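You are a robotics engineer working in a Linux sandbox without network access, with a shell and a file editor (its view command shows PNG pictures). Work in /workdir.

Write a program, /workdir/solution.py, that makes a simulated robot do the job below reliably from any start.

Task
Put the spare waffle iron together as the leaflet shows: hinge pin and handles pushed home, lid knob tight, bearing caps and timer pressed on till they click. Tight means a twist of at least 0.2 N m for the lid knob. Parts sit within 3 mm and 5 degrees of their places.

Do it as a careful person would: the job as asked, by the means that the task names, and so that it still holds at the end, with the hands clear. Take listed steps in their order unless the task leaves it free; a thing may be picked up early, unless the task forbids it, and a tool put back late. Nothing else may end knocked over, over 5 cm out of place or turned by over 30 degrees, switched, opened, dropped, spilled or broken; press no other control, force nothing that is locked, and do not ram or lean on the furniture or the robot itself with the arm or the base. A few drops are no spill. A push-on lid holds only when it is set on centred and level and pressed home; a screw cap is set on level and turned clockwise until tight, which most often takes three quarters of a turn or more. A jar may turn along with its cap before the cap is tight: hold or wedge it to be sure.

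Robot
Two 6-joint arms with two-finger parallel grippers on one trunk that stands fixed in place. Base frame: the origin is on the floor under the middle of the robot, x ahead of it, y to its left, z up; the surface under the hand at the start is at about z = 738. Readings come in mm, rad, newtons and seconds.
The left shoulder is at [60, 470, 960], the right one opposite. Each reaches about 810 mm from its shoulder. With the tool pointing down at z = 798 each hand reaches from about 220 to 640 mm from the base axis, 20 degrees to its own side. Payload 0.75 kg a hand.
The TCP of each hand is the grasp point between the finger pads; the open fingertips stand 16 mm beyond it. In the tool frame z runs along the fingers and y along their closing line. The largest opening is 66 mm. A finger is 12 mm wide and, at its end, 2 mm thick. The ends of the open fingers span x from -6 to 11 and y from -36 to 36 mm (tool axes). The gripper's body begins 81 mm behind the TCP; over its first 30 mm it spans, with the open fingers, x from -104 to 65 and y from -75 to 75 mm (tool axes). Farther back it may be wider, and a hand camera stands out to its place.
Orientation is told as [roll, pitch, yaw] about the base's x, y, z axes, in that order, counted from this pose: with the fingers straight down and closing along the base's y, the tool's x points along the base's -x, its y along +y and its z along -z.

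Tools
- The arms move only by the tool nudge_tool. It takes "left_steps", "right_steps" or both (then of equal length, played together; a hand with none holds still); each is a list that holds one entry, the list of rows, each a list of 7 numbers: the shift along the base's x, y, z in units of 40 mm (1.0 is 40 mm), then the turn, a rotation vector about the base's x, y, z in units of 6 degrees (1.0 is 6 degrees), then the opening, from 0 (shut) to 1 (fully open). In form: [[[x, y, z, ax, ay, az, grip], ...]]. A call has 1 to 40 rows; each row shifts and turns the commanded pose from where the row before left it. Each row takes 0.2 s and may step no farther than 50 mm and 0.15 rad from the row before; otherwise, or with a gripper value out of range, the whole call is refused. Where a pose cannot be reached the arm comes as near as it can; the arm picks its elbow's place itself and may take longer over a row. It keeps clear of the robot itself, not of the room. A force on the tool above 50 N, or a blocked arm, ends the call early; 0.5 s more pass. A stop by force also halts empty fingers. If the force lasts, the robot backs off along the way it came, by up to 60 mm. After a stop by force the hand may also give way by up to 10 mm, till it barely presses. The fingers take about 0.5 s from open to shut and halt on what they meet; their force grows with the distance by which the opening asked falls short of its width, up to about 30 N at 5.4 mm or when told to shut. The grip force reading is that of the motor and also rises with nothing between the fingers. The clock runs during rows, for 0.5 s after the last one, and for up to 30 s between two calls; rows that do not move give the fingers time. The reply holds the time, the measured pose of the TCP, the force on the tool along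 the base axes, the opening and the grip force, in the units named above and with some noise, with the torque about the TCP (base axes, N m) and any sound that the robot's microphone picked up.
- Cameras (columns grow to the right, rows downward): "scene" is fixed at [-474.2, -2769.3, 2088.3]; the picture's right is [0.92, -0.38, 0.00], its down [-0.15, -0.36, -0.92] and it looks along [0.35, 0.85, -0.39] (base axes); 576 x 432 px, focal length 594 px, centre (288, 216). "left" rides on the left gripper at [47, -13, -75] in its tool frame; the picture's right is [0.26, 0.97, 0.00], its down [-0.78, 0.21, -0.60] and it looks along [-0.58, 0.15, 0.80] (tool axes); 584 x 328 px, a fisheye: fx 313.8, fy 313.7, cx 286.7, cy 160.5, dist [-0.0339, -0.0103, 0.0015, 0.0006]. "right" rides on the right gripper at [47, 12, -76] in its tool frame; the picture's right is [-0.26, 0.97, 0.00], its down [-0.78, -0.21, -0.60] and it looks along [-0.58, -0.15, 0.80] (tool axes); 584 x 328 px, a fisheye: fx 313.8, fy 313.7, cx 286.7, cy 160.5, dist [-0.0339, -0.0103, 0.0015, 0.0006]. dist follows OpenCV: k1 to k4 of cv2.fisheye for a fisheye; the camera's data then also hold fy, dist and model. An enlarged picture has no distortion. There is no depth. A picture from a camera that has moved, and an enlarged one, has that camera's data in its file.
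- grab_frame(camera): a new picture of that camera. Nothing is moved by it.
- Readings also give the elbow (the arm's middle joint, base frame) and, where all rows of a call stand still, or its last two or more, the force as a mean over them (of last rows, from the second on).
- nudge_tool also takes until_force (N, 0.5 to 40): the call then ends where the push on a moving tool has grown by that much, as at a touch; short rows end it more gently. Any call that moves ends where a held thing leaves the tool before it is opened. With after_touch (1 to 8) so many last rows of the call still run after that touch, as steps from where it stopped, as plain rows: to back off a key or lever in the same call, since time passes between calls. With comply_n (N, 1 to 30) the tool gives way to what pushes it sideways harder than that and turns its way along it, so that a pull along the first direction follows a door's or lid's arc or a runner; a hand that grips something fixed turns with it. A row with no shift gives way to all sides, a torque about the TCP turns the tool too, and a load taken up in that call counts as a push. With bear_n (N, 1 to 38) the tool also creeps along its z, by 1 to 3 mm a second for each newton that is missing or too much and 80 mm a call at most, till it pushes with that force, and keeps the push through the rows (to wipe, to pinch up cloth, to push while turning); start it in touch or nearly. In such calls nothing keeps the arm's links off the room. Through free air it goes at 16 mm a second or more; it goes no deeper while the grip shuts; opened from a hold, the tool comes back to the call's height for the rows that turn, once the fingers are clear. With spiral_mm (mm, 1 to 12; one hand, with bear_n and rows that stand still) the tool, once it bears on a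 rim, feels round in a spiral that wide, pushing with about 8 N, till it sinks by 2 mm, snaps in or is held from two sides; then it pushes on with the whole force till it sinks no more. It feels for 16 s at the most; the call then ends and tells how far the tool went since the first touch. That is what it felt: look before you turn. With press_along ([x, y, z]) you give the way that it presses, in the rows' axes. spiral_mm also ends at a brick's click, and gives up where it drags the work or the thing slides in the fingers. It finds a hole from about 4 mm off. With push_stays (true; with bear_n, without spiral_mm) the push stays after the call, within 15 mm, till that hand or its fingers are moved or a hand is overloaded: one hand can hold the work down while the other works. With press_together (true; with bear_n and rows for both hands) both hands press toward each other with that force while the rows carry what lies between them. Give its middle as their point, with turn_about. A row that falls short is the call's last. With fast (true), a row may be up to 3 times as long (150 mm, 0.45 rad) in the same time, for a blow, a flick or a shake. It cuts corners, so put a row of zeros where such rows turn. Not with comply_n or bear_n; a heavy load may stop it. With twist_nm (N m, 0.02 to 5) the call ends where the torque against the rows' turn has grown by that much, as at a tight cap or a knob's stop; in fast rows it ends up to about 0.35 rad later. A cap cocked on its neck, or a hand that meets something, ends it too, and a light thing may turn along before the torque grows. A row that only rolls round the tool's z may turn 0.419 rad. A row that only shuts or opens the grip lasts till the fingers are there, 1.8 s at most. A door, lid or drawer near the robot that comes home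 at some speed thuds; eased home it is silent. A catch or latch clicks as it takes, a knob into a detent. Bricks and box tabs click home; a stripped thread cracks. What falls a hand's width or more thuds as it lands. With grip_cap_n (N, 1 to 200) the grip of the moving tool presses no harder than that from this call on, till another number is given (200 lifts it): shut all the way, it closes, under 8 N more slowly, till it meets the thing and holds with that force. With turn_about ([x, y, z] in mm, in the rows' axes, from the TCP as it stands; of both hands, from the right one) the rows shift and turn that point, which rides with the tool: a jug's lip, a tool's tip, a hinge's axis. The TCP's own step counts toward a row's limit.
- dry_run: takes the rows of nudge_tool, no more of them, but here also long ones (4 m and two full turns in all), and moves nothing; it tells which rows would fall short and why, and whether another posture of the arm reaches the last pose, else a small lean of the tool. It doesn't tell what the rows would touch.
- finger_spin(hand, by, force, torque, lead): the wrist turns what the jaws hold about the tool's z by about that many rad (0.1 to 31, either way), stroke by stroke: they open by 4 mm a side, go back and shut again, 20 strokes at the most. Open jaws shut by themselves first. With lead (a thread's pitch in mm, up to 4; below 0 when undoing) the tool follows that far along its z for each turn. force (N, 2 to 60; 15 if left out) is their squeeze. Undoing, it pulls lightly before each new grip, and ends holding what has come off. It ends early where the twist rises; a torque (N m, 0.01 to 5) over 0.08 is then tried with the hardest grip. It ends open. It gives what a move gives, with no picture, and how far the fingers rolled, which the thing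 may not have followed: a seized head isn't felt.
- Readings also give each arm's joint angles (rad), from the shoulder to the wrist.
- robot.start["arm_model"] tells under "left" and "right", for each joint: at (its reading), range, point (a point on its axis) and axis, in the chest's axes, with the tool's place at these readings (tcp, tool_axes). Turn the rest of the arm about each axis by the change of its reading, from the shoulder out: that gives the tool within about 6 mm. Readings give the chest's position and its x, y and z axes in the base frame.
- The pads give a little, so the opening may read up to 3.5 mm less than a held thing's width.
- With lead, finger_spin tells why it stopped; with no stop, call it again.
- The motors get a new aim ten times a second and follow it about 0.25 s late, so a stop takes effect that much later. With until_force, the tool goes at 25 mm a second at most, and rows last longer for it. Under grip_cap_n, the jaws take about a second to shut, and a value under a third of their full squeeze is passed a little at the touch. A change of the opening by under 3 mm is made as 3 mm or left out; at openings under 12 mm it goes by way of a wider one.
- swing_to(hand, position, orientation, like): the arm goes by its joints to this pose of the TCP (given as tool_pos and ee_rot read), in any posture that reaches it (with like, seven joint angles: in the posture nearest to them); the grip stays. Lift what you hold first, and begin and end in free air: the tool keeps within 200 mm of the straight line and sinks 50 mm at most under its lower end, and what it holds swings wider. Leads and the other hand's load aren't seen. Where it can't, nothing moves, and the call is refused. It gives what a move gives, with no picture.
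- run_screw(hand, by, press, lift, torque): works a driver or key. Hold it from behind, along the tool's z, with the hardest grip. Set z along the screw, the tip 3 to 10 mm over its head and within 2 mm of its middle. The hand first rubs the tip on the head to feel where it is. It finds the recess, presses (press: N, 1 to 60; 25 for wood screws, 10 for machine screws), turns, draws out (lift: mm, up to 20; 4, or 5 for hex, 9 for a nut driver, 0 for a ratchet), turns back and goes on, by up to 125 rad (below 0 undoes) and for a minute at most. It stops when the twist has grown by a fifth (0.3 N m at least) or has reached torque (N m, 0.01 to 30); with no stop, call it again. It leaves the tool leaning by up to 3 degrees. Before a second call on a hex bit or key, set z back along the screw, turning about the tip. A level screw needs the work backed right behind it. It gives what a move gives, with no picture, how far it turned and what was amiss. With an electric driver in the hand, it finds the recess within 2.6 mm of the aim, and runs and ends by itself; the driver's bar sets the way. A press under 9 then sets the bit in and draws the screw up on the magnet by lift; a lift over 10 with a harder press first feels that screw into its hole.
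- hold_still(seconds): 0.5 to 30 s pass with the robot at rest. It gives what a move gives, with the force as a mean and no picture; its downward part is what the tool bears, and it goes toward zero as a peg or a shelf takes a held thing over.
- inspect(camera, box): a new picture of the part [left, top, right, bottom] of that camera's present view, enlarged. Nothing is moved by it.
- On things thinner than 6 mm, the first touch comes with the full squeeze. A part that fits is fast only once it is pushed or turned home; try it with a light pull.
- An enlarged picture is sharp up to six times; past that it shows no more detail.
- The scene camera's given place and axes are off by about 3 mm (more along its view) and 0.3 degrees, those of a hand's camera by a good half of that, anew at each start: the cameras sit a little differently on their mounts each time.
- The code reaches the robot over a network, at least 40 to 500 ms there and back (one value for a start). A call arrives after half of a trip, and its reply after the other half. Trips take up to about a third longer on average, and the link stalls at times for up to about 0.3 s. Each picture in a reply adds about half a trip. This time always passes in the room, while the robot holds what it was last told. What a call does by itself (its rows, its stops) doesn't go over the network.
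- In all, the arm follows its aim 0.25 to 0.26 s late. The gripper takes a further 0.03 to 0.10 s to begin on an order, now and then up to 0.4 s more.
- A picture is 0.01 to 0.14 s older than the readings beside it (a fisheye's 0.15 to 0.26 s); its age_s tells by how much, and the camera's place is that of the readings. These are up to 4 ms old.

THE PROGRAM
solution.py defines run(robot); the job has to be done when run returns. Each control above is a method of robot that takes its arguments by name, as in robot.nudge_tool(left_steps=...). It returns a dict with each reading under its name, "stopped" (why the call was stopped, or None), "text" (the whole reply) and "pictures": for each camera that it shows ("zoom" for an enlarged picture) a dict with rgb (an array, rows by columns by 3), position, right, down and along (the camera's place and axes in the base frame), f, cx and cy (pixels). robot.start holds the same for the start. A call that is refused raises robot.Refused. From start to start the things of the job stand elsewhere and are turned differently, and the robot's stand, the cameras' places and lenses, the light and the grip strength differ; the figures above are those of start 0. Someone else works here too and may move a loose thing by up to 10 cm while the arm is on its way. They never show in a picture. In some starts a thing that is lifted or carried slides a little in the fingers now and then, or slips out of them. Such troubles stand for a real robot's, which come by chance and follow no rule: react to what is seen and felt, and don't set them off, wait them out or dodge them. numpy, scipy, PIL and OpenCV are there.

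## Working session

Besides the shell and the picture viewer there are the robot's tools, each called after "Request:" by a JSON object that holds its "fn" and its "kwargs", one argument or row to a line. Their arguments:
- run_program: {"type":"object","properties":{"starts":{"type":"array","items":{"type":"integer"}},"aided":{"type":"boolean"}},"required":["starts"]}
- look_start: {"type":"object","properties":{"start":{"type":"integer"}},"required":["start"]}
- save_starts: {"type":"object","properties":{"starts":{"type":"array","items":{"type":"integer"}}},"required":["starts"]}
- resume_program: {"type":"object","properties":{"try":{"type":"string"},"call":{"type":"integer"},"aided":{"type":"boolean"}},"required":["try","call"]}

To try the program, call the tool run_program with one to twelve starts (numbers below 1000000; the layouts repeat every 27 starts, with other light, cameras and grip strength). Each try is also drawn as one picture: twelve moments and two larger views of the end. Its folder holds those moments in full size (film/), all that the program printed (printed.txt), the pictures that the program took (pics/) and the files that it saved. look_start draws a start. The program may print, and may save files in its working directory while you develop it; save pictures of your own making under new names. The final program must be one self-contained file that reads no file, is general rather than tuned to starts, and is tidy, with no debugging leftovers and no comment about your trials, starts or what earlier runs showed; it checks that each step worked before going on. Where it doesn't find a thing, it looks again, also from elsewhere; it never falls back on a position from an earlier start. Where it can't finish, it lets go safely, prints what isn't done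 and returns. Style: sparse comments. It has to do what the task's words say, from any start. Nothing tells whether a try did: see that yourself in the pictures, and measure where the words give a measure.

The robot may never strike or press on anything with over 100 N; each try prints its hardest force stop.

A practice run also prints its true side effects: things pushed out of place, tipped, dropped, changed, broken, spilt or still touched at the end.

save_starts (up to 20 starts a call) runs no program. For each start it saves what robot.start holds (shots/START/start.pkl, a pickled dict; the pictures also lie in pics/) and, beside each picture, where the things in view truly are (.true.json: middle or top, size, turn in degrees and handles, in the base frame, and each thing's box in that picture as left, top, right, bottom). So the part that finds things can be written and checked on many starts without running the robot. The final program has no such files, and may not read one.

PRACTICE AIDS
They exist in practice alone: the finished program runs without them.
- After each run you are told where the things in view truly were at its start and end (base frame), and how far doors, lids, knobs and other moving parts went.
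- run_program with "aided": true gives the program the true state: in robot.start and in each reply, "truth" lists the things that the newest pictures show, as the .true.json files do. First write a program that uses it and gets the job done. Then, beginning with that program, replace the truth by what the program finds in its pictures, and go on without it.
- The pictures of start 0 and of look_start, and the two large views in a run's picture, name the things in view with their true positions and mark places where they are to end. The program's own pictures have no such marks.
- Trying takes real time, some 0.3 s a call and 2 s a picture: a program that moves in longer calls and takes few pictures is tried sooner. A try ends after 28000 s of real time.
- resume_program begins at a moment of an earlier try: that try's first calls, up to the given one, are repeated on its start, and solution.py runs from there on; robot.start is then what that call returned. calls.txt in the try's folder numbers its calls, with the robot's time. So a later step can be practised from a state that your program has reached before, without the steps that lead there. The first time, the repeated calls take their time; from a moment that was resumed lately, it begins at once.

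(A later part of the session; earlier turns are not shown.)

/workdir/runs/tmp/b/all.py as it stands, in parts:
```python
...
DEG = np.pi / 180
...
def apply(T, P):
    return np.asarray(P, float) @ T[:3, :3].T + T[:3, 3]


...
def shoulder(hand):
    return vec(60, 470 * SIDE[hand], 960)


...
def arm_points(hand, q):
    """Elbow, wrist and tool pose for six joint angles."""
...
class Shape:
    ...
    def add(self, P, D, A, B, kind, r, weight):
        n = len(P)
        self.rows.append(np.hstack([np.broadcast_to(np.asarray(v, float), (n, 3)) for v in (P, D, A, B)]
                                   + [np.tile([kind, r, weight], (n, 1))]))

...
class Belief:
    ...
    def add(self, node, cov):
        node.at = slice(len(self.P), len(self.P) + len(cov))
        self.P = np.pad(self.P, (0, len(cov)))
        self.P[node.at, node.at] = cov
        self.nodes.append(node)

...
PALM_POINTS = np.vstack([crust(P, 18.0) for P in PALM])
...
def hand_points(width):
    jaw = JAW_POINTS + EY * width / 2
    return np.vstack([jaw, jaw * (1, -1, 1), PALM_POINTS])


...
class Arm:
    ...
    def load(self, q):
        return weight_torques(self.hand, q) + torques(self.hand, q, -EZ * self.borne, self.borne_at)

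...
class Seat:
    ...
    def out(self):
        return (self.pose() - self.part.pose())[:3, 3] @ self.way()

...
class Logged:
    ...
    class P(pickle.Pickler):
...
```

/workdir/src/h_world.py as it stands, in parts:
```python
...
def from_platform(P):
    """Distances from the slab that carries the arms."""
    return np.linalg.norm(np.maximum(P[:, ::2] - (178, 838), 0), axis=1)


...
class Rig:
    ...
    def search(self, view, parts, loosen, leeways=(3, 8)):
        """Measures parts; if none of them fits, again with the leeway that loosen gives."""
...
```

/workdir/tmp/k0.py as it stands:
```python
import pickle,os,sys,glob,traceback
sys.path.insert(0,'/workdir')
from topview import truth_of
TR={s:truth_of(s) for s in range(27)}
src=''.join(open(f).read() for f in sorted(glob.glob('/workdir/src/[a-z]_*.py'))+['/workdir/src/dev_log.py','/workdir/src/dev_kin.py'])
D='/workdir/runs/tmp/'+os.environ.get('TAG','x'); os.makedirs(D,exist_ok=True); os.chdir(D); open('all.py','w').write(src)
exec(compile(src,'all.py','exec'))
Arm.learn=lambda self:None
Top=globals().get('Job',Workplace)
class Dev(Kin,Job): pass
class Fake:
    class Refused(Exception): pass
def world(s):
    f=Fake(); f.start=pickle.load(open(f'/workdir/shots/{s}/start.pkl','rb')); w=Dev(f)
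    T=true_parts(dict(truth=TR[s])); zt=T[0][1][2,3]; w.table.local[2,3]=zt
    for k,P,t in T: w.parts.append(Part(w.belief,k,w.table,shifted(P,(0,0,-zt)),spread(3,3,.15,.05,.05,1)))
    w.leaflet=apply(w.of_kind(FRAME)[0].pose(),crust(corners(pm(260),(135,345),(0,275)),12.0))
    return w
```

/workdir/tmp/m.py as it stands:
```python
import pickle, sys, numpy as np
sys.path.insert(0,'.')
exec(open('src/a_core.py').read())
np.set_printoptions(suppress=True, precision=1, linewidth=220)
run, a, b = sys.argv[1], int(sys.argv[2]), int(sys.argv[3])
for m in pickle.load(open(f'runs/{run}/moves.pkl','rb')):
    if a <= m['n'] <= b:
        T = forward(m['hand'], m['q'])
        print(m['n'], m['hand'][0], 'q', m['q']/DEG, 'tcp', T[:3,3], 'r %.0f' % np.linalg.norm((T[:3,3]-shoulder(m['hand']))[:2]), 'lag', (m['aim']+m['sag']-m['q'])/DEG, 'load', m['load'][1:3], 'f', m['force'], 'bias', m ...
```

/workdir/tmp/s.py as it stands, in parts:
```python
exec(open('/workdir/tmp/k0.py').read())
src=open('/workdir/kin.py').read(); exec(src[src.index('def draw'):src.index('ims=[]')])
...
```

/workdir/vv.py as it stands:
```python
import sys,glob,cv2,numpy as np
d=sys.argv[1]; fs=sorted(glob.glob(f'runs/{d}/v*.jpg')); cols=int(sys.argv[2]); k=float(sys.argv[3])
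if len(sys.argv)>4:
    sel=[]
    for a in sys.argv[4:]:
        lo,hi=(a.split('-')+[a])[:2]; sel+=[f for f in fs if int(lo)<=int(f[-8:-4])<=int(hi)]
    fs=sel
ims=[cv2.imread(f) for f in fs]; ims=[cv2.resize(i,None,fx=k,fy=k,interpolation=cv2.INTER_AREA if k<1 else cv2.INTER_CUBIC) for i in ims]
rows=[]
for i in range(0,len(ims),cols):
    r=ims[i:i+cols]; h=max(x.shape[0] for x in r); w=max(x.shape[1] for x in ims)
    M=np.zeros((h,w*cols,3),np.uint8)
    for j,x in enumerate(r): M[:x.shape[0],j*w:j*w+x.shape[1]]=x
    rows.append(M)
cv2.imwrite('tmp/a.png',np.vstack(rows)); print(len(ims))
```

```bash
cd /workdir && cat > tmp/a1.py <<'E'
exec(open('/workdir/tmp/k0.py').read())
import re
seen=set()
for r in ['037_start12','037_start14','037_start9','038_start0','043_start10']:
    M=pickle.load(open(f'/workdir/runs/{r}/moves.pkl','rb'))
    for l in open(f'/workdir/runs/{r}/out.txt'):
        m=re.search(r"call (\d+) nudge_tool.*'(\w+) hand out of reach.*robot's body",l)
        if m:
            n=int(m[1]); h=m[2]
            for mv in M:
                if mv['n']==n and mv['hand']==h:
                    q=mv['q']; key=tuple((q*10).round())
                    if key in seen: continue
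                    seen.add(key)
                    e,w_,T=arm_points(h,q); H=hand_points(66); P=apply(T,H); d=from_platform(P); i=d.argmin()
                    ds=np.linalg.norm((P-shoulder(h))[:,:2],axis=1); j=ds.argmin()
                    print(r,n,h,(q/DEG).round(),'tcp',T[:3,3].round(),'wrist',w_.round(),'plat %.0f'%d[i],H[i].round(),P[i].round(),'base %.0f'%ds[j],P[j].round(), l[l.index('row'):][:12])
# closest free approach
best=[]
for f in glob.glob('/workdir/runs/0[34]*/moves.pkl'):
    for mv in pickle.load(open(f,'rb')) or []:
        if mv['free']:
            e,w_,T=arm_points(mv['hand'],mv['q']); H=PALM_POINTS; P=apply(T,H); d=from_platform(P)
            if d.min()<70: best.append((d.min(),f[14:26],mv['n'],P[d.argmin()].round(),H[d.argmin()].round()))
best.sort(key=lambda b:b[0])
for b in best[:40:3]: print(b)
E
python tmp/a1.py
```

```text
037_start12 323 right [ 44. -63. 162. -12.  64.   3.] tcp [ 169. -417.  915.] wrist [  99. -432. 1102.] plat 53 [ 8. 33. 16.] [ 147. -398.  891.] base 22 [  73. -452.  985.] row 23 (row 
037_start12 427 right [ 17. -64. 161. -12.  67.   2.] tcp [ 175. -474.  919.] wrist [ 111. -454. 1107.] plat 57 [ 8. 33. 16.] [ 164. -447.  895.] base 18 [  76. -461.  992.] row 14 (row 
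037_start12 555 left [ 32. -63. 154.  -4.  84.  -7.] tcp [135. 440. 947.] wrist [ 112.  437. 1145.] plat 90 [  8. -33.  16.] [109. 420. 928.] base 4 [  61.  467. 1041.] row 14 (row 
037_start12 871 right [  4. -65. 162. -10.  64.  -5.] tcp [ 177. -493.  916.] wrist [ 112. -466. 1103.] plat 54 [ 8. 33. 16.] [ 169. -465.  892.] base 18 [  78. -469.  987.] row 14 (row 
037_start14 139 right [ -2. -62. 163. -14.  59.  -8.] tcp [ 185. -516.  913.] wrist [ 118. -472. 1096.] plat 48 [ 8. 33. 16.] [ 178. -490.  886.] base 24 [  84. -466. 1104.] row 13 (row 
037_start9 329 right [ 68.  37.  96. -23.  46.  84.] tcp [288. -62. 771.] wrist [232. -55. 963.] plat 21 [ 66.  17. -96.] [198. -41. 844.] base 383 [ 239. -131.  858.] row 1 (row 1
037_start9 471 right [ 81.  47.  65. -24.  45.  43.] tcp [217. 133. 836.] wrist [ 146.   61. 1009.] plat 0 [ 6. 45. -8.] [176. 154. 837.] base 492 [ 149.   14. 1014.] row 25 (row 
037_start9 473 right [ 81.  47.  65. -25.  44.  44.] tcp [218. 135. 834.] wrist [ 146.   61. 1005.] plat 0 [  6.  46. -11.] [175. 156. 837.] base 493 [ 149.   14. 1009.] row 1 (row 1
037_start9 487 right [ 80.  47.  68. -25.  45.  45.] tcp [224. 121. 826.] wrist [ 152.   55. 1000.] plat 0 [ 10.  49. -14.] [176. 141. 830.] base 487 [ 153.    8. 1006.] row 23 (row 
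037_start9 503 right [ 79.  48.  67. -24.  44.  43.] tcp [230. 122. 820.] wrist [160.  56. 995.] plat 0 [ 11.  53. -26.] [175. 141. 833.] base 490 [ 161.   10. 1001.] row 24 (row 
043_start10 772 left [ 61.  18. 132. -78.  36. -35.] tcp [337. 210. 815.] wrist [208. 207. 967.] plat 0 [-112.   -7. -122.] [175. 186. 836.] base 263 [167. 230. 960.] row 5 (row 5
(np.float64(5.553361889725153), '043_start22/', 798, array([184., 220., 834.]), array([-112.,    7., -107.]))
(np.float64(10.830782833535665), '037_start2/m', 388, array([188.,  25., 841.]), array([ 25.,  63., -82.]))
(np.float64(12.478241011493918), '043_start2/m', 697, array([189.,  75., 843.]), array([  25.,   63., -102.]))
(np.float64(12.98911501941988), '037_start0/m', 451, array([183.,  50., 850.]), array([ 25.,  63., -74.]))
(np.float64(15.045045409917254), '043_start0/m', 663, array([193., 249., 840.]), array([ 66., -26., -87.]))
(np.float64(16.479099177295428), '043_start2/m', 694, array([194.,  74., 841.]), array([ 25.,  63., -74.]))
(np.float64(16.61419436215536), '043_start2/m', 438, array([182.,  80., 854.]), array([ 25.,  63., -74.]))
(np.float64(17.63230576036267), '043_start22/', 805, array([194.,  16., 844.]), array([ 66.,  17., -64.]))
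(np.float64(18.99264955563551), '037_start2/m', 386, array([186.,  19., 855.]), array([ 25.,  63., -74.]))
(np.float64(20.8028231626155), '037_start0/m', 73, array([183., 280., 858.]), array([-103.,  -22.,  -92.]))
(np.float64(22.353774533102637), '043_start22/', 802, array([200., 213., 822.]), array([-103.,   15., -137.]))
(np.float64(22.81590933289266), '043_start10/', 769, array([201.,  13., 833.]), array([ 66.,  17., -64.]))
(np.float64(23.571061751993263), '043_start2/m', 701, array([201.,  84., 845.]), array([ 25.,  63., -82.]))
(np.float64(24.870774414929315), '037_start9/m', 211, array([ 193., -109.,  858.]), array([ 66.,  17., -64.]))
```

```bash
cd /workdir && awk '/#### attempt done=8/,/TROUBLE/' runs/043_start2/out.txt | cut -c1-200 | tail -12; python tmp/m.py 043_start2 752 756; grep -n -A12 "def bossed" src/d_parts.py; grep -n "Kind(" src/d_parts.py; for s in 6 10 22; do grep -B9 -A3 "LOST c... bearing block" runs/043_start$s/out.txt | cut -c1-180; echo; done
```

```text
#### attempt done=8 bossed grid c743 t1479 cpu144
## saved s8 743
== take bossed grid left c743 r 641 tilt 40 slant 0
    v745 l bossed grid   ok  m0.82 n195 s 1.7 d(-1.7 0.4 0.3 | -0.2 -0.0 0.1) err [-1.84  4.97 -0.42] 0.0
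      adv c751 l F0.0 left 2.5 off (-1.5 0.5 2.0 | -0.1 0.1 -0.2) w42.0 f[-12.   0.   4.] dq[-0.   0.8  0.2  0.6  0.1 -0.7]
      adv c752 l F0.0 left -0.8 off (1.5 0.5 -0.4 | 0.1 -0.0 -0.4) w42.0 f[-15.   1.   5.] dq[ 0.1  0.5  0.7  0.7 -0.4 -0.3]
TROUBLE c756 Trouble('the bossed grid slipped out') | <lambda> do_step fit_bossed lay_on install fetch take take measure_held
752 l q [  2.2  55.   65.3  43.1  35.8 -74.3] tcp [692.6 365.6 776.1] r 641 lag [ 0.1  0.5  0.7  0.7 -0.4 -0.3] load [9.6 3.7] f [-14.8   1.2   4.6] bias [-0.  -0.3]
753 l q [  2.3  55.   65.2  43.1  35.6 -74. ] tcp [693.1 364.5 776.3] r 642 lag [-0.   0.5  0.8  0.7 -0.3 -0.7] load [9.6 3.7] f [-6.1  0.6  3.9] bias [-0.  -0.3]
754 l q [ -0.6  44.3  87.8  57.7  30.6 -94. ] tcp [626.8 389.6 775.6] r 572 lag [-0.5 -0.7  0.4  0.3 -0.1 -0.1] load [8.5 3.2] f [13.7 -0.3 -6.6] bias [-0.  -0.3]
755 l q [ -0.4  41.1  88.3  52.6  32.5 -88.9] tcp [624.  388.9 799.4] r 570 lag [-0.3 -1.3  0.5  0.8  0.3  0. ] load [9.8 4.1] f [10.9 -0.5 -6.8] bias [-0.  -0.3]
98:def bossed_shape(s):
99-    s.ring(86.8, 15.2, (1, 0), (0, 1), r=1)
100-    s.ring(87, 6, (1, 0), (0, -1), r=1)
101-    s.rod(87, (7, 14), solid=False)
102-    s.solid(drum(87, (6, 15.2)), r=1.5)
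103-    for radius, foot, top in ((11, 15.4, 37.3), (3.5, 37.4, 57.6)):
104-        s.rod(radius, (foot, top))
105-        s.ring(radius, top, (1, 0), (0, 1), r=0.6)
106-        s.ring(radius, foot, (1, 0), (0, 1), INNER)
107-
108-
109-def lid_shape(s):
110-    s.ring(94.4, 0, (1, 0), (0, -1))
156:FRAME = Kind("frame", frame_shape, 2.5, 1, (0, 0, 20), 12)
157:PAN = Kind("drip pan", pan_shape, 3, 2, (0, 0, 4), 2.3)
158:BLOCK = Kind("bearing block", block_shape, 1.5, 2, (0, 0, 21), 0.2)
159:HOUSING = Kind("housing", housing_shape, 2.5, 1, (8, 0, 12), 5.5)
160:CAP = Kind("bearing cap", cap_shape, 1.5, 2, (0, 0, 22), 0.2)
161:HANDLE = Kind("handle", handle_shape, 1.5, 1, (2, 0, 10), 0.2)
162:EARED = Kind("eared grid", eared_shape, 3, 2, (0, 0, 10), 3.2)
163:BOSSED = Kind("bossed grid", bossed_shape, 2.5, 0, (0, 0, 10), 2.5)
164:LID = Kind("lid", lid_shape, 2.5, 1, (12, 0, 22), 5.5)
165:PIN = Kind("hinge pin", pin_shape, 1.5, 1, (0, -18, 10), 0.3)
166:KNOB = Kind("lid knob", knob_shape, 1.5, 0, (0, 0, 12), 0.1)
167:TIMER = Kind("timer", timer_shape, 1.5, 1, (0, 0, 12), 0.2)
    v384 l drip pan      ok  m0.58 n221 s13.8 d(-0.0 -0.9 0.2 | 0.3 -0.3 0.0) err [-3.9  -2.2  -2.71] 0.1
    v384 l bearing block ok  m0.84 n265 s 2.5 d(-0.7 0.2 -0.2 | -0.2 0.3 0.1) err [-2.76 -2.85 -1.07] -0.7
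   REPORT c384 bearing block vs seat (-0.5 -0.1 0.7 | -0.4 -0.0 0.1) truth [401.0, 13.0, 861.0] z[841.0, 881.0] yaw -93.0
#### attempt done=2 bearing block c384 t722 cpu73
## saved s2 384
== take bearing block right c384 r 335 tilt 0 slant 0
    v386 r bearing block BAD m0.15 n188 s 2.4 d(2.8 -0.2 -0.0 | -0.0 0.0 0.6) err [ 11.78 -35.52  -2.59] 1.6
    v386 r bearing block BAD m0.47 n 53 s31.5 d(-32.2 19.2 0.0 | 0.0 0.0 -23.1) err [ 11.78 -35.52  -2.59] 1.6
    v386 r bearing block BAD m0.27 n 42 s 4.4 d(-33.2 19.0 0.1 | -0.0 -0.0 1.5) err [ 11.78 -35.52  -2.59] 1.6
LOST c386 bearing block
TROUBLE c386 Trouble('the bearing block is not where it was') | <lambda> do_step fit_block plug_in install fetch take take reach_for sight
    v388 r frame         ok  m0.70 n162 s 1.2 d(0.9 0.9 -0.2 | -0.0 -0.1 0.1) err [-2.97 -3.41 -2.29] 0.2
    v388 r drip pan      ok  m0.77 n209 s 5.6 d(-1.1 0.6 0.3 | 0.1 -0.3 0.1) err [-3.51 -3.6  -2.8 ] 0.3

   held w36.9 (-0.9 -0.1 -0.5 | 0.3 0.5 -0.0)
    v289 r bearing block ok  m0.80 n188 s 0.3 d(0.1 -0.1 0.2 | -0.3 -0.9 0.1) err [5.51 2.76 1.5 ] 0.5
      adv c291 r F0.0 left 3.6 off (-0.2 0.3 3.6 | 0.2 -0.2 -0.1) w36.9 f[-6. -2.  4.] dq[ 0.1  0.8 -0.6  0.1  0.4 -0. ]
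      adv c292 r F0.0 left 1.4 off (0.3 0.2 1.4 | 0.2 -0.5 -0.0) w36.9 f[-6. -2.  3.] dq[ 0.1  0.9 -0.8 -0.1  0.7  0.1]
      adv c293 r F0.0 left 0.1 off (-0.3 -0.1 0.1 | -0.3 -0.2 0.1) w36.9 f[-9. -4.  2.] dq[-0.1  0.6 -0.5  0.4  0.6 -0.2]
      adv c294 r F2.0 left -0.1 off (-0.5 -0.1 -0.1 | -0.2 -0.0 -0.0) w36.9 f[-10.  -3.   5.] dq[-0.3  0.8 -0.4  0.6  0.4 -0.5]
    v299 r bearing block BAD m0.42 n185 s46.9 d(16.1 16.0 -0.5 | -0.0 -0.1 0.4) err [ 13.71  -7.48 -53.33] 0.5
    v299 r bearing block BAD m0.41 n185 s11.4 d(16.1 15.9 -0.5 | -0.0 -0.1 0.4) err [ 13.71  -7.48 -53.33] 0.5
    v299 r bearing block BAD m0.42 n185 s 5.1 d(16.1 15.9 -0.5 | -0.0 -0.1 0.3) err [ 13.71  -7.48 -53.33] 0.5
LOST c299 bearing block
      adv c302 r F0.0 left 17.2 off (0.9 -0.1 17.2 | 0.2 -0.5 0.1) w65.8 f[2. 0. 4.] dq[ 0.2  0.7 -0.1 -0.   0.5  0.5]
      adv c303 r F0.0 left 14.5 off (-0.1 0.7 14.5 | 0.2 -0.2 0.2) w65.9 f[-9. -2.  4.] dq[ 0.1  0.7 -0.4 -0.1  0.3  0.5]
      adv c304 r F0.0 left 11.6 off (0.5 1.6 11.6 | -0.1 -0.3 0.3) w65.8 f[-8. -1.  3.] dq[-0.3  0.5 -0.2  0.3 -0.1  0.1]

   held w37.0 (-0.5 -0.2 -0.8 | 0.2 -0.4 0.0)
    v188 r bearing block ok  m0.83 n181 s 0.1 d(0.0 -0.2 0.0 | -0.2 0.2 -0.1) err [-3.65  2.79 -0.47] -0.9
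      adv c190 r F0.0 left 5.4 off (-0.0 1.3 5.4 | 0.1 0.1 0.5) w37.0 f[-2.  1.  4.] dq[-0.3  0.8  0.7  0.4 -0.5 -0.4]
      adv c191 r F0.0 left 0.6 off (-0.9 0.1 0.6 | 0.1 0.4 0.4) w37.0 f[-3. -0.  5.] dq[-0.2  0.7  0.6  0.1 -0.7 -0.1]
      adv c192 r F0.0 left 0.6 off (-0.7 0.1 0.6 | 0.1 0.4 0.4) w37.0 f[-9. -2.  7.] dq[-0.2  0.9  0.6  0.1 -0.9 -0.1]
      adv c193 r F2.0 left 0.3 off (0.4 0.6 0.3 | 0.1 0.1 0.4) w37.0 f[-1. -0.  9.] dq[-0.3  1.1  0.7  0.1 -0.5 -0.2]
    v198 r bearing block BAD m0.34 n198 s18.5 d(14.5 3.7 0.6 | 0.0 -0.0 4.4) err [ -4.    18.8  -49.26] -0.6
    v198 r bearing block BAD m0.38 n205 s 9.3 d(19.4 13.1 -0.1 | -0.0 -0.0 0.0) err [ -4.    18.8  -49.26] -0.6
    v198 r bearing block BAD m0.41 n202 s 6.1 d(24.1 -25.3 0.8 | -0.1 -0.0 0.7) err [ -4.    18.8  -49.26] -0.6
LOST c198 bearing block
      adv c201 r F0.0 left 19.0 off (-0.1 0.9 19.0 | 0.2 -0.1 0.5) w65.9 f[2. 1. 4.] dq[ 0.1  0.7  0.7  0.2 -0.4  0.1]
      adv c202 r F0.0 left 14.9 off (0.4 0.7 14.9 | 0.2 -0.1 0.2) w65.9 f[1. 1. 4.] dq[-0.1  0.7  0.7 -0.1 -0.6  0.2]
      adv c203 r F0.0 left 10.2 off (-0.1 0.4 10.2 | 0.2 -0.2 0.1) w65.9 f[3. 1. 4.] dq[-0.1  0.8  0.7  0.  -0.3 -0.1]
```

```bash
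cd /workdir && grep -n -A14 "def block_shape" src/d_parts.py; grep -nE "bearing block|== take|####" runs/043_start6/out.txt | awk -F: '$1>150' | grep -v "try v" | cut -c1-150 | head -70; for s in 10 22; do grep -A22 "LOST c... bearing block" runs/043_start$s/out.txt | tail -19| cut -c1-150; done | grep -v "^    v.*ok"
```

```text
34:def block_shape(s):
35-    half = [(19, 12), (19, 38.5), (17.5, 40), (12.9, 40), (11.4, 38.5), (11.4, 28)]
36-    s.prism(half + [(-y, z) for y, z in half[::-1]], pm(12), "x")
37-    s.box(pm(6.5), pm(10.5), (0, 12), caps=(CREASE, None))
38-    s.solid(cuboid(pm(12), pm(19), (12, 28)))
39-    for k in BOTH:
40-        s.solid(hull([(x, k * y, z) for x in pm(12) for y, z in half]))
41-
42-
43-def knuckle(s, y, z, keep):
44-    s.rod(9, y, (z, -116), "y")
45-    for end, k in zip(y, BOTH):
46-        s.ring(9, end, (1, 0), (0, k), centre=(z, -116), axis="y", keep=keep)
47-        s.ring(4.6, end, (-1, 0), (0, k), centre=(z, -116), axis="y")
48-
161:#### attempt done=0 table c92 t208 cpu43
163:== take housing left c92 r 391 tilt 0 slant 0
179:== take bearing block right c114 r 289 tilt 0 slant 0
180:    v116 r bearing block ok  m0.77 n196 s 0.4 d(-1.1 0.0 0.3 | -0.0 0.0 -0.2) err [-4.34 -3.9  -3.46] -0.2
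187:    v124 r bearing block ok  m0.80 n184 s 0.6 d(0.6 -0.3 -0.7 | -0.4 0.0 0.2) err [-3.54 -2.89 -3.39] -0.8
189:    v126 r bearing block ok  m0.84 n184 s 0.1 d(0.2 -0.2 -0.3 | -0.2 0.2 0.1) err [-2.46 -5.48 -2.94] -0.3
196:    v138 r bearing block ok  m0.81 n202 s 1.2 d(0.1 0.2 1.0 | -0.0 -0.0 0.0) err [-2.74 -5.38 -3.47] -0.8
202:== take timer right c138 r 378 tilt 0 slant 0
208:    v140 r bearing block ok  m0.72 n104 s 2.1 d(-0.1 -0.5 0.1 | -0.0 -0.0 0.1) err [-3.27 -5.3  -3.65] -0.8
221:== take hinge pin right c162 r 459 tilt 0 slant 0
225:    v164 r bearing block ok  m0.75 n146 s 4.6 d(-0.6 -0.5 -0.7 | -0.1 0.0 -0.0) err [-2.26 -4.44 -3.08] -0.6
240:    v185 r bearing block ok  m0.81 n 45 s 2.0 d(0.3 -0.2 0.0 | -0.0 0.0 0.0) err [-3.15 -5.4  -3.49] -0.9
241:== take lid knob right c185 r 408 tilt 0 slant 0
246:    v187 r bearing block ok  m0.83 n158 s 1.1 d(0.1 0.2 -0.3 | -0.0 0.0 -0.0) err [-2.66 -4.47 -3.11] -0.6
260:    v206 r bearing block ok  m0.76 n169 s 4.5 d(-0.1 0.6 0.6 | 0.0 0.0 0.1) err [-3.21 -5.28 -3.3 ] -0.9
261:== take bearing block right c206 r 520 tilt 0 slant 0
262:    v208 r bearing block ok  m0.75 n191 s 0.3 d(-0.0 0.3 0.0 | -0.0 -0.0 0.1) err [-2.94 -4.37 -3.07] -0.5
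269:    v215 r bearing block ok  m0.79 n192 s 0.6 d(-0.1 -0.5 -0.1 | -0.7 -0.2 -0.1) err [-2.72 -4.26 -2.57] -0.6
271:    v218 r bearing block ok  m0.83 n192 s 0.3 d(-0.0 -0.4 0.0 | -0.6 0.3 -0.2) err [-5.69 -4.56 -2.6 ] -0.4
276:    v228 r bearing block ok  m0.74 n198 s 0.2 d(-0.1 0.2 0.5 | -0.0 -0.0 0.0) err [-5.8  -4.49 -2.98] -0.3
279:== take bearing cap right c228 r 498 tilt 0 slant 0
295:    v249 r bearing block ok  m0.78 n192 s 1.1 d(-0.5 0.1 0.2 | -0.0 -0.0 -0.2) err [-6.28 -4.57 -2.95] -0.4
296:== take bearing cap left c249 r 573 tilt 0 slant 0
341:#### attempt done=0 drip pan c306 t593 cpu62
343:== take drip pan right c306 r 541 tilt 0 slant 0
383:#### attempt done=1 bearing block c349 t663 cpu68
385:== take bearing block right c349 r 459 tilt 10 slant 0
386:    v351 r bearing block ok  m0.79 n188 s 0.5 d(-0.2 -0.3 0.5 | -0.0 -0.0 0.0) err [-3.26 -5.47 -2.8 ] -0.8
393:    v358 r bearing block ok  m0.85 n204 s 0.6 d(-0.6 -0.3 0.6 | -0.3 0.2 0.2) err [-3.31 -4.01 -2.84] -0.4
395:    v362 r bearing block ok  m0.81 n224 s 0.1 d(-0.0 0.1 0.2 | -0.1 0.0 0.1) err [-2.09 -3.55 -2.09] -0.4
397:    v363 l bearing block ok  m0.83 n164 s 0.9 d(0.2 0.1 0.5 | -0.3 -0.4 0.1) err [-1.83 -3.58 -2.19] -0.4
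400:    v368 r bearing block ok  m0.83 n223 s 0.4 d(0.4 0.1 -0.4 | 0.2 -0.3 0.0) err [-2.78 -3.75 -1.04] -0.6
402:    v369 l bearing block ok  m0.84 n161 s 0.3 d(-0.0 0.1 -0.0 | -0.1 0.1 -0.1) err [-2.76 -3.83 -1.13] -0.7
411:    v377 r bearing block ok  m0.83 n183 s 0.1 d(0.1 0.0 -0.3 | 0.1 0.4 0.1) err [-2.83 -3.51 -1.96] -0.7
413:    v378 l bearing block ok  m0.85 n141 s 1.0 d(-0.4 -0.3 0.4 | -0.2 -0.1 -0.1) err [-2.72 -3.82 -1.27] -0.8
416:   REPORT c378 bearing block vs seat (-0.2 -0.2 0.7 | -0.2 0.1 0.1) truth [401.0, 14.0, 861.0] z[841.0, 881.0] yaw -93.0
418:    v383 r bearing block ok  m0.80 n262 s 0.1 d(-0.3 -0.1 0.8 | -0.3 -0.2 0.1) err [-2.38 -2.3  -1.2 ] -0.9
421:    v384 l bearing block ok  m0.84 n265 s 2.5 d(-0.7 0.2 -0.2 | -0.2 0.3 0.1) err [-2.76 -2.85 -1.07] -0.7
422:   REPORT c384 bearing block vs seat (-0.5 -0.1 0.7 | -0.4 -0.0 0.1) truth [401.0, 13.0, 861.0] z[841.0, 881.0] yaw -93.0
423:#### attempt done=2 bearing block c384 t722 cpu73
425:== take bearing block right c384 r 335 tilt 0 slant 0
426:    v386 r bearing block BAD m0.15 n188 s 2.4 d(2.8 -0.2 -0.0 | -0.0 0.0 0.6) err [ 11.78 -35.52  -2.59] 1.6
427:    v386 r bearing block BAD m0.47 n 53 s31.5 d(-32.2 19.2 0.0 | 0.0 0.0 -23.1) err [ 11.78 -35.52  -2.59] 1.6
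428:    v386 r bearing block BAD m0.27 n 42 s 4.4 d(-33.2 19.0 0.1 | -0.0 -0.0 1.5) err [ 11.78 -35.52  -2.59] 1.6
429:LOST c386 bearing block
430:TROUBLE c386 Trouble('the bearing block is not where it was') | <lambda> do_step fit_block plug_in install fetch take take reach_for sight
433:    v388 r bearing block ok  m0.76 n 69 s 0.7 d(-0.2 -0.2 -0.2 | -0.0 0.1 0.1) err [-2.34 -4.07 -1.14] -0.6
434:=== look right [ 295. -705.  766.] turn 0 c388 cpu 74 ['bearing block']
439:=== look right [ 400. -560.  746.] turn 0 c391 cpu 76 ['bearing block']
448:=== look right [ 690. -620.  746.] turn 0 c395 cpu 78 ['bearing block']
451:=== look right [ 640. -360.  746.] turn 0 c397 cpu 79 ['bearing block']
458:=== look right [ 590. -150.  746.] turn 0 c399 cpu 81 ['bearing block']
466:=== look right [ 380. -260.  746.] turn 0 c401 cpu 82 ['bearing block']
472:    v403 r bearing block ok  m0.68 n 49 s 0.5 d(0.0 0.3 -0.1 | -0.0 0.0 -0.0) err [-2.6  -3.85 -1.21] -0.6
474:=== look right [380. -80. 746.] turn 0 c403 cpu 83 ['bearing block']
480:    v405 r bearing block ok  m0.74 n 79 s 0.9 d(0.3 0.2 0.1 | 0.1 0.0 0.0) err [-2.46 -3.61 -1.13] -0.6
484:=== look left [400. 260. 746.] turn 0 c409 cpu 85 ['bearing block']
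490:    v411 l bearing block ok  m0.77 n 31 s 1.3 d(0.3 -0.3 -0.3 | 0.0 0.0 0.0) err [-2.42 -3.6  -1.17] -0.6
491:=== look left [680. 380. 747.] turn 0 c411 cpu 87 ['bearing block']
495:=== look left [630. 140. 746.] turn 0 c413 cpu 88 ['bearing block']
501:    v415 l bearing block ok  m0.84 n 56 s 7.8 d(0.6 -0.3 -0.8 | 0.1 -0.0 -0.3) err [-2.26 -3.34 -1.62] -0.7
502:=== look left [560. -80. 747.] turn 0 c415 cpu 90 ['bearing block']
509:    v417 l bearing block ok  m0.78 n101 s 4.2 d(0.7 -0.0 -0.2 | 0.1 0.1 -0.1) err [-2.24 -3.11 -1.87] -0.8
510:=== look left [380. -20. 746.] turn 0 c417 cpu 91 ['bearing block']
516:    v419 l bearing block ok  m0.69 n 84 s 1.6 d(-0.3 0.0 0.2 | -0.2 0.0 0.1) err [-2.2  -3.18 -1.79] -0.7
517:=== look right [ 400. -560.  747.] turn 1 c420 cpu 93 ['bearing block']
524:=== look right [ 690. -620.  747.] turn 1 c423 cpu 94 ['bearing block']
527:=== look right [ 640. -360.  747.] turn 1 c425 cpu 96 ['bearing block']
534:=== look right [ 590. -150.  747.] turn 1 c427 cpu 97 ['bearing block']
542:=== look right [ 380. -260.  747.] turn 1 c429 cpu 99 ['bearing block']
      adv c305 r F0.0 left 9.0 off (0.4 0.6 9.0 | 0.0 -0.8 0.2) w65.8 f[3. 1. 4.] dq[-0.3  0.8 -0.1  0.5  0.6 -0.2]
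      adv c306 r F0.0 left 6.3 off (0.1 0.5 6.3 | -0.1 -0.3 0.1) w65.8 f[-6. -1.  4.] dq[-0.3  0.6 -0.3  0.5  0.3 -0.2]
      adv c307 r F0.0 left 3.4 off (0.2 0.1 3.4 | -0.2 -0.0 0.0) w65.8 f[-9. -3.  4.] dq[-0.3  0.5 -0.   0.5 -0.4 -0.2]
      adv c308 r F0.0 left 0.9 off (1.0 0.3 0.9 | 0.0 -0.8 0.0) w65.8 f[2. 1. 4.] dq[-0.3  0.7 -0.1  0.5  0.6 -0.2]
      adv c309 r F0.0 left 0.7 off (-0.1 -0.3 0.7 | -0.1 -0.4 0.1) w65.8 f[-7. -2.  2.] dq[-0.2  0.7 -0.5  0.5  0.5 -0.1]
      adv c310 r F2.0 left -1.2 off (-1.1 -0.6 -1.2 | -0.2 -0.2 0.0) w65.8 f[-8. -2.  4.] dq[-0.2  0.6 -0.5  0.6  0.5 -0.3]
TROUBLE c314 Trouble('the bearing block is not where it was') | prepare park shift_to set_down sight
=== look right [ 476. -341.  759.] turn 0 c314 cpu 100 ['bearing block']
    v316 r lid           BAD m0.40 n185 s 5.1 d(-0.5 0.3 -0.7 | -0.0 0.1 -0.1) err [6.19 2.88 1.48] -3.1
      try v317 bearing block r0.88 GOOD m0.79 n284 s 0.1 tint 0.57 sh[1. 1. 1. 1.] f[0.69 0.81 0.76 0.74] at [ 478. -341.]  true bearing block 7 mm 1 
=== look right [ 478. -341.  759.] turn 0 c317 cpu 103 []
      adv c204 r F0.0 left 6.2 off (-0.2 0.4 6.2 | 0.2 -0.1 0.2) w65.9 f[-8. -1.  3.] dq[-0.1  0.8  0.2 -0.1 -0.5  0.2]
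      adv c205 r F0.0 left 3.6 off (0.8 0.1 3.6 | 0.2 -0.3 0.2) w65.9 f[-4. -1.  4.] dq[-0.1  0.9  0.3  0.  -0.6  0.1]
      adv c206 r F0.0 left 2.2 off (2.1 0.3 2.2 | 0.3 -0.6 0.2) w65.9 f[0. 0. 4.] dq[ 0.   1.   0.6 -0.1 -0.4  0.2]
      adv c207 r F0.0 left -0.1 off (-0.1 0.1 -0.1 | 0.2 -0.2 0.3) w65.9 f[2. 0. 4.] dq[ 0.1  0.7  0.9 -0.  -0.2  0.2]
TROUBLE c211 Trouble('the bearing block is not where it was') | prepare park shift_to set_down sight
=== look right [ 493. -388.  768.] turn 0 c211 cpu 83 ['bearing block']
      try v214 bearing block r0.88 GOOD m0.78 n284 s 0.2 tint 0.54 sh[1. 1. 1. 1.] f[0.7  0.84 0.72 0.75] at [ 495. -383.]  true bearing block 4 mm 0 
=== look right [ 495. -383.  768.] turn 0 c214 cpu 85 []
```

```bash
cd /workdir && sed -n 276,300p runs/043_start6/out.txt | cut -c1-150; sed -n 343,360p runs/043_start6/out.txt | cut -c1-150; python tmp/m.py 043_start6 306 326 | cut -c1-150; ls runs/043_start6/v0[23]*.jpg | tr '\n' ' ' | sed 's/runs.043_start6.//g'
```

```text
    v228 r bearing block ok  m0.74 n198 s 0.2 d(-0.1 0.2 0.5 | -0.0 -0.0 0.0) err [-5.8  -4.49 -2.98] -0.3
    v228 r lid           ok  m0.81 n160 s 0.9 d(0.3 0.4 -0.0 | 0.0 0.0 -0.1) err [-4.18 -4.08 -3.05] -0.4
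    v228 r drip pan      ok  m0.64 n 25 s 6.3 d(0.1 0.8 -1.0 | 0.1 0.1 0.0) err [-5.96 -7.09 -3.12] -0.3
== take bearing cap right c228 r 498 tilt 0 slant 0
    v230 r bearing cap   ok  m0.75 n145 s 1.4 d(0.5 0.4 -0.9 | -0.0 -0.0 0.1) err [-3.24 -3.81 -3.11] 0.4
    v230 r housing       ok  m0.68 n145 s 9.2 d(-1.1 0.2 -1.4 | 0.1 -0.1 -0.3) err [-1.14 -3.41 -3.07] -0.7
    v230 r frame         BAD m0.51 n166 s30.3 d(-0.1 0.5 -0.3 | -0.1 0.0 0.0) err [-1.92 -5.24 -2.93] -0.1
    v230 r bearing cap   ok  m0.80 n158 s 2.4 d(0.6 0.1 -0.1 | -0.0 0.1 -0.1) err [-2.56 -3.74 -3.04] -0.3
      adv c234 r F0.0 left -2.0 off (0.4 -1.1 -2.0 | -0.4 0.0 0.1) w63.1 f[-1. -1.  4.] dq[ 0.1  0.6  1.3 -0.1 -1.3  0.2]
    v237 r bearing cap   ok  m0.82 n164 s 0.5 d(-0.4 -0.1 -0.0 | 0.2 0.8 -0.5) err [-2.85 -4.45 -2.84] -0.7
   held w47.8 (-0.4 -0.1 -1.9 | -0.1 0.6 0.4)
    v240 r bearing cap   ok  m0.82 n164 s 0.3 d(-0.0 -0.2 -0.6 | -0.3 0.6 -0.2) err [-5.57 -4.11 -3.02] -0.3
      adv c242 r F0.0 left 2.5 off (-0.4 1.0 2.5 | 0.3 0.3 -0.1) w47.8 f[-0.  1.  5.] dq[-0.2  0.9  0.6 -0.8 -1.2  0.5]
      adv c243 r F0.0 left 0.2 off (-0.4 0.7 0.2 | 0.3 0.3 -0.2) w47.8 f[-1.  1. 10.] dq[-0.2  1.3  0.6 -0.7 -1.6  0.2]
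      adv c244 r F2.0 left -0.0 off (-0.2 0.5 -0.0 | 0.2 0.2 -0.3) w47.8 f[ 0.  0. 14.] dq[-0.2  1.4  0.6 -0.6 -1.3 -0.1]
    v249 r bearing cap   ok  m0.76 n153 s 4.9 d(0.9 0.1 0.5 | -0.0 0.1 0.1) err [-5.64 -4.12 -2.96] -0.3
    v249 r lid           ok  m0.82 n210 s 3.2 d(0.3 -0.2 -0.0 | -0.0 -0.0 -0.1) err [-4.36 -4.2  -3.  ] -0.5
    v249 r drip pan      ok  m0.61 n194 s 8.1 d(0.3 -0.0 0.3 | 0.1 -0.1 -0.1) err [-6.1  -7.07 -3.06] -0.4
    v249 r timer         ok  m0.73 n134 s 1.9 d(-0.0 -0.4 0.3 | 0.0 0.0 0.4) err [-5.67 -5.61 -2.87] -0.3
    v249 r bearing block ok  m0.78 n192 s 1.1 d(-0.5 0.1 0.2 | -0.0 -0.0 -0.2) err [-6.28 -4.57 -2.95] -0.4
== take bearing cap left c249 r 573 tilt 0 slant 0
    v251 l bearing cap   ok  m0.72 n148 s 5.3 d(0.8 0.7 0.4 | -0.0 -0.1 0.1) err [-3.46 -3.75 -2.99] -0.3
    v251 l housing       ok  m0.79 n 14 s 0.2 d(0.1 0.2 -0.3 | 0.0 -0.0 -0.0) err [-1.01 -3.53 -3.03] -0.6
    v251 l frame         ok  m0.60 n192 s 5.6 d(0.7 0.2 0.5 | 0.0 -0.0 -0.1) err [-1.94 -5.37 -2.98] -0.1
    v251 l eared grid    ok  m0.81 n 50 s 7.5 d(0.7 1.0 0.7 | -0.1 -0.0 -0.2) err [-0.99 -2.94 -2.88] -0.2
== take drip pan right c306 r 541 tilt 0 slant 0
    v308 r drip pan      ok  m0.74 n372 s 6.7 d(0.9 -1.6 -1.0 | -0.1 0.1 -0.3) err [-5.05 -7.97 -2.74] -0.7
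    v308 r hinge pin     BAD m0.34 n 19 s 5.2 d(0.8 -0.2 -0.9 | -0.0 -0.1 -0.3) err [-2.55 -4.2  -2.89] 0.1
    v308 r handle        ok  m0.89 n 53 s 0.5 d(-0.1 0.2 0.3 | 0.0 0.0 -0.0) err [-4.35 -5.05 -2.61] -0.1
    v308 r handle        ok  m0.79 n 44 s 0.6 d(0.2 0.1 -0.1 | 0.0 -0.0 -0.0) err [-2.42 -6.23 -2.48] 0.2
      adv c312 r F0.0 left 1.4 off (-0.2 0.1 1.4 | -0.1 0.0 -0.1) w18.6 f[ 1. -0.  3.] dq[ 0.1  1.   0.7 -0.3 -0.9  0.4]
      adv c313 r F0.0 left 0.4 off (-0.1 0.4 0.4 | -0.1 0.0 -0.1) w18.6 f[-7.  1.  3.] dq[ 0.1  1.1  0.5 -0.2 -1.   0.1]
    v317 r drip pan      ok  m0.66 n103 s 8.0 d(-1.1 0.1 2.5 | -0.1 1.6 0.0) err [-5.7  -5.97  0.87] 0.1
   held w3.6 (0.4 0.0 -1.7 | 0.2 1.7 0.0)
    v321 r drip pan      ok  m0.70 n107 s 8.5 d(0.7 0.3 -3.5 | 1.1 -2.3 -0.2) err [-4.07 -2.83  0.33] -0.6
    v321 r frame         ok  m0.60 n 55 s 1.3 d(0.1 -0.2 -0.2 | 0.0 -0.0 -0.0) err [-3.2  -3.39 -2.32] 0.3
    v322 l drip pan      ok  m0.67 n337 s 2.5 d(-0.6 -0.3 0.8 | 0.1 0.8 0.1) err [-4.02 -3.14  0.73] -0.6
    v322 l frame         ok  m0.69 n299 s 3.5 d(-0.2 0.7 -0.1 | -0.1 0.1 -0.2) err [-2.98 -3.52 -2.28] 0.2
    v327 r drip pan      ok  m0.69 n107 s 1.8 d(0.2 -0.3 -0.2 | -0.1 -0.5 -0.0) err [-4.06 -3.86 -3.34] -0.7
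    v327 r frame         ok  m0.53 n 46 s 3.6 d(0.3 -0.4 -0.4 | 0.0 -0.1 -0.1) err [-3.06 -3.6  -2.38] 0.2
    v328 l drip pan      ok  m0.62 n330 s 1.7 d(-0.5 0.1 -0.2 | -0.0 0.4 0.0) err [-3.9  -4.02 -3.2 ] -0.7
    v328 l frame         ok  m0.69 n297 s 1.9 d(-0.2 0.2 0.1 | -0.0 0.1 -0.1) err [-3.03 -3.58 -2.36] 0.2
      adv c330 r F0.0 left 5.2 off (0.9 -1.4 5.2 | -0.0 0.1 -0.2) w3.6 f[-5. -8.  2.] dq[ 0.5  1.1  0.1 -0.7 -1.   0.7]
307 r q [ -7.7  45.5  61.7  -0.5  72.2 -16.9] tcp [ 599.4 -544.5  839.2] r 545 lag [ 0.2  1.   0.4 -0.2 -1.   0.1] load [9.1 3.7] f [-14.9   1.5   0.8
309 r q [ -7.7  48.1  62.8  -0.4  67.7 -16.8] tcp [ 603.3 -545.   808.8] r 548 lag [ 0.3  0.8  0.9 -0.6 -0.7  0.4] load [9.2 3.7] f [-0.8  0.1  3.1] b
310 r q [ -7.6  48.3  62.8  -0.8  67.7 -16.7] tcp [ 602.7 -545.2  807. ] r 548 lag [ 0.3  0.8  1.2 -0.5 -0.8  0.3] load [9.2 3.7] f [-0.3 -0.5  2.5] b
311 r q [ -7.6  50.   63.8  -0.6  65.3 -17.2] tcp [ 600.9 -544.4  786.2] r 546 lag [ 0.1  1.   1.1 -0.3 -1.   0.4] load [9.2 3.6] f [-0.9 -0.2  3.9] b
312 r q [ -7.6  50.4  63.8  -0.7  64.7 -16.7] tcp [ 601.4 -544.9  782. ] r 547 lag [ 0.1  1.   0.7 -0.3 -0.9  0.4] load [9.2 3.6] f [ 0.7 -0.5  3.1] b
313 r q [ -7.6  50.5  63.8  -0.7  64.6 -16.6] tcp [ 601.5 -544.6  781. ] r 547 lag [ 0.1  1.1  0.5 -0.2 -1.   0.1] load [9.2 3.6] f [-7.1  0.9  3.3] b
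314 r q [ -7.6  50.5  63.9  -0.6  64.5 -16.8] tcp [ 601.6 -544.4  780.9] r 547 lag [ 0.1  1.2  0.4 -0.4 -0.9  0.3] load [9.2 3.6] f [-7.3  1.   4.1] b
315 r q [ -6.   45.1  74.6  -0.7  58.9 -15. ] tcp [ 577.2 -526.2  780.9] r 520 lag [ 0.4 -0.3  0.5 -0.2 -0.4  0.5] load [8.8 3.4] f [17.2 -2.5 -4. ] b
316 r q [ -6.   42.1  74.6  -0.6  62.  -14.9] tcp [ 575.1 -525.6  807.3] r 518 lag [ 0.3 -0.7 -0.3 -0.3 -0.1  0.4] load [9.9 4.2] f [  2.3  -0.5 -10.2
319 r q [ 54.8  23.2 103.1   0.9  50.7 -32.6] tcp [ 303.5 -121.4  834.6] r 425 lag [ 0.2  1.1  0.9 -0.3 -0.9  0.3] load [7.9 3.9] f [1.1 1.6 1.8] bias
320 l q [  40.7   55.3   39.1   27.3   75.3 -111. ] tcp [470.6   0.5 883.4] r 624 lag [-0.2  1.8 -1.4  0.6  0.8 -0. ] load [9.9 4. ] f [-16.4  12.9  -
323 r q [ 55.4  25.8 103.5  -1.3  48.4 -30.2] tcp [ 303.7 -122.2  814.6] r 425 lag [ 0.4  1.2  0.9 -0.7 -0.8  0.7] load [8.  3.7] f [1.1 1.2 2.2] bias
324 r q [ 55.7  26.2 103.7  -1.9  48.1 -29.8] tcp [ 302.5 -122.6  810.4] r 424 lag [ 0.3  1.1  0.7 -0.3 -0.7  0.4] load [8.  3.7] f [-0.4 -0.7  1.4] b
325 r q [ 55.7  26.3 103.4  -1.5  48.5 -30.1] tcp [ 301.8 -121.8  810.8] r 424 lag [-0.   0.2  0.3 -0.1 -0.7  0.3] load [8.  3.7] f [-3.5 -4.  -4.7] b
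326 r q [ 55.7  26.3 103.4  -1.4  48.4 -30.1] tcp [ 301.9 -121.8  810.9] r 424 lag [-0.1 -0.5  1.  -0.2 -1.1  0.3] load [8.  3.7] f [ 2.4  3.7 -6.9] b
v0206.jpg v0208.jpg v0215.jpg v0218.jpg v0228.jpg v0230.jpg v0237.jpg v0240.jpg v0249.jpg v0251.jpg v0259.jpg v0261.jpg v0272.jpg v0274.jpg v0286.jpg v0288.jpg v0290.jpg v0292.jpg v0294.jpg v0296.jpg v0298.jpg v0300.jpg v0306.jpg v0308.jpg v0317.jpg v0321.jpg v0322.jpg v0327.jpg v0328.jpg v0337.jpg v0338.jpg v0342.jpg v0343.jpg v0348.jpg v0349.jpg v0351.jpg v0358.jpg v0362.jpg v0363.jpg v0368.jpg v0369.jpg v0377.jpg v0378.jpg v0383.jpg v0384.jpg v0386.jpg v0388.jpg v0390.jpg v0391.jpg v0393.jpg v0394.jpg v0395.jpg v0397.jpg v0399.jpg 
```

```bash
cd /workdir && rm -f tmp/a.png; python vv.py 043_start6 2 1 249 351 386 390; sed -n 383,392p runs/043_start6/out.txt | cut -c1-150; ls runs/043_start6/film; python tmp/m.py 043_start6 385 385 | cut -c1-150;  python tmp/m.py 043_start6 382 382 | cut -c1-150; python tmp/m.py 043_start6 248 248 | cut -c1-150;python tmp/m.py 043_start6 273 273 | cut -c1-150
```

```text
4
#### attempt done=1 bearing block c349 t663 cpu68
## saved s1 349
== take bearing block right c349 r 459 tilt 10 slant 0
    v351 r bearing block ok  m0.79 n188 s 0.5 d(-0.2 -0.3 0.5 | -0.0 -0.0 0.0) err [-3.26 -5.47 -2.8 ] -0.8
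    v351 r lid           ok  m0.85 n 69 s 0.4 d(0.2 0.2 0.1 | 0.0 -0.0 0.0) err [-4.35 -4.05 -2.6 ] -0.5
    v351 r hinge pin     ok  m0.61 n 50 s 7.7 d(-0.5 -0.0 0.0 | 0.0 0.0 1.2) err [-2.5  -4.04 -2.83] 0.5
    v351 r handle        ok  m0.84 n127 s 3.3 d(-0.2 -0.6 -0.1 | -0.0 0.0 -0.2) err [-4.4  -5.1  -2.59] -0.2
    v351 r handle        ok  m0.80 n 86 s 4.8 d(-0.1 0.2 -0.6 | 0.1 -0.0 -0.1) err [-2.53 -6.32 -2.46] 0.1
    v351 r lid knob      ok  m0.77 n 82 s 1.8 d(-0.3 -0.2 0.3 | -0.0 -0.0 0.3) err [-4.85 -5.17 -2.48] -0.0
      adv c355 r F0.0 left -0.1 off (0.6 0.1 -0.0 | 0.0 -0.1 -0.2) w54.0 f[-6. -0.  4.] dq[-0.1  1.2  0.  -0.6 -0.7  0.3]
00_0s.png
01_47s.png
02_82s.png
03_129s.png
04_195s.png
05_247s.png
06_352s.png
07_438s.png
08_609s.png
09_836s.png
10_930s.png
11_1018s.png
385 r q [-43.6   9.6 123.   -1.   45.8 -11.1] tcp [ 301.3 -703.4  843.2] r 336 lag [-0.1  0.1  0.7 -0.5 -1.   0.2] load [5.2 2.9] f [ 7.7 -6.8 -3.6] b
382 r q [ 53.2  45.9  45.9   5.8  79.5 -33.2] tcp [396.2  11.8 920.1] r 588 lag [ 0.1 -1.1  0.6 -0.6 -0.6  0.1] load [9.4 4. ] f [ 1.8  3.  -6.5] bias
248 r q [-31.    5.5 132.3   0.3  40.6 -29.2] tcp [ 313.7 -621.9  831.1] r 296 lag [-0.3 -0.2  0.2 -0.4 -0.8 -0.1] load [4.5 2.6] f [ 0.4  0.1 -8. ] b
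273 r q [35.9 52.7 48.6 -3.6 73.2 38.5] tcp [ 543.6 -134.4  837. ] r 589 lag [ 0.1  0.8  1.2 -0.4 -0.5  0.6] load [9.7 3.9] f [2.6 2.  3.6] bias [-0.4
```

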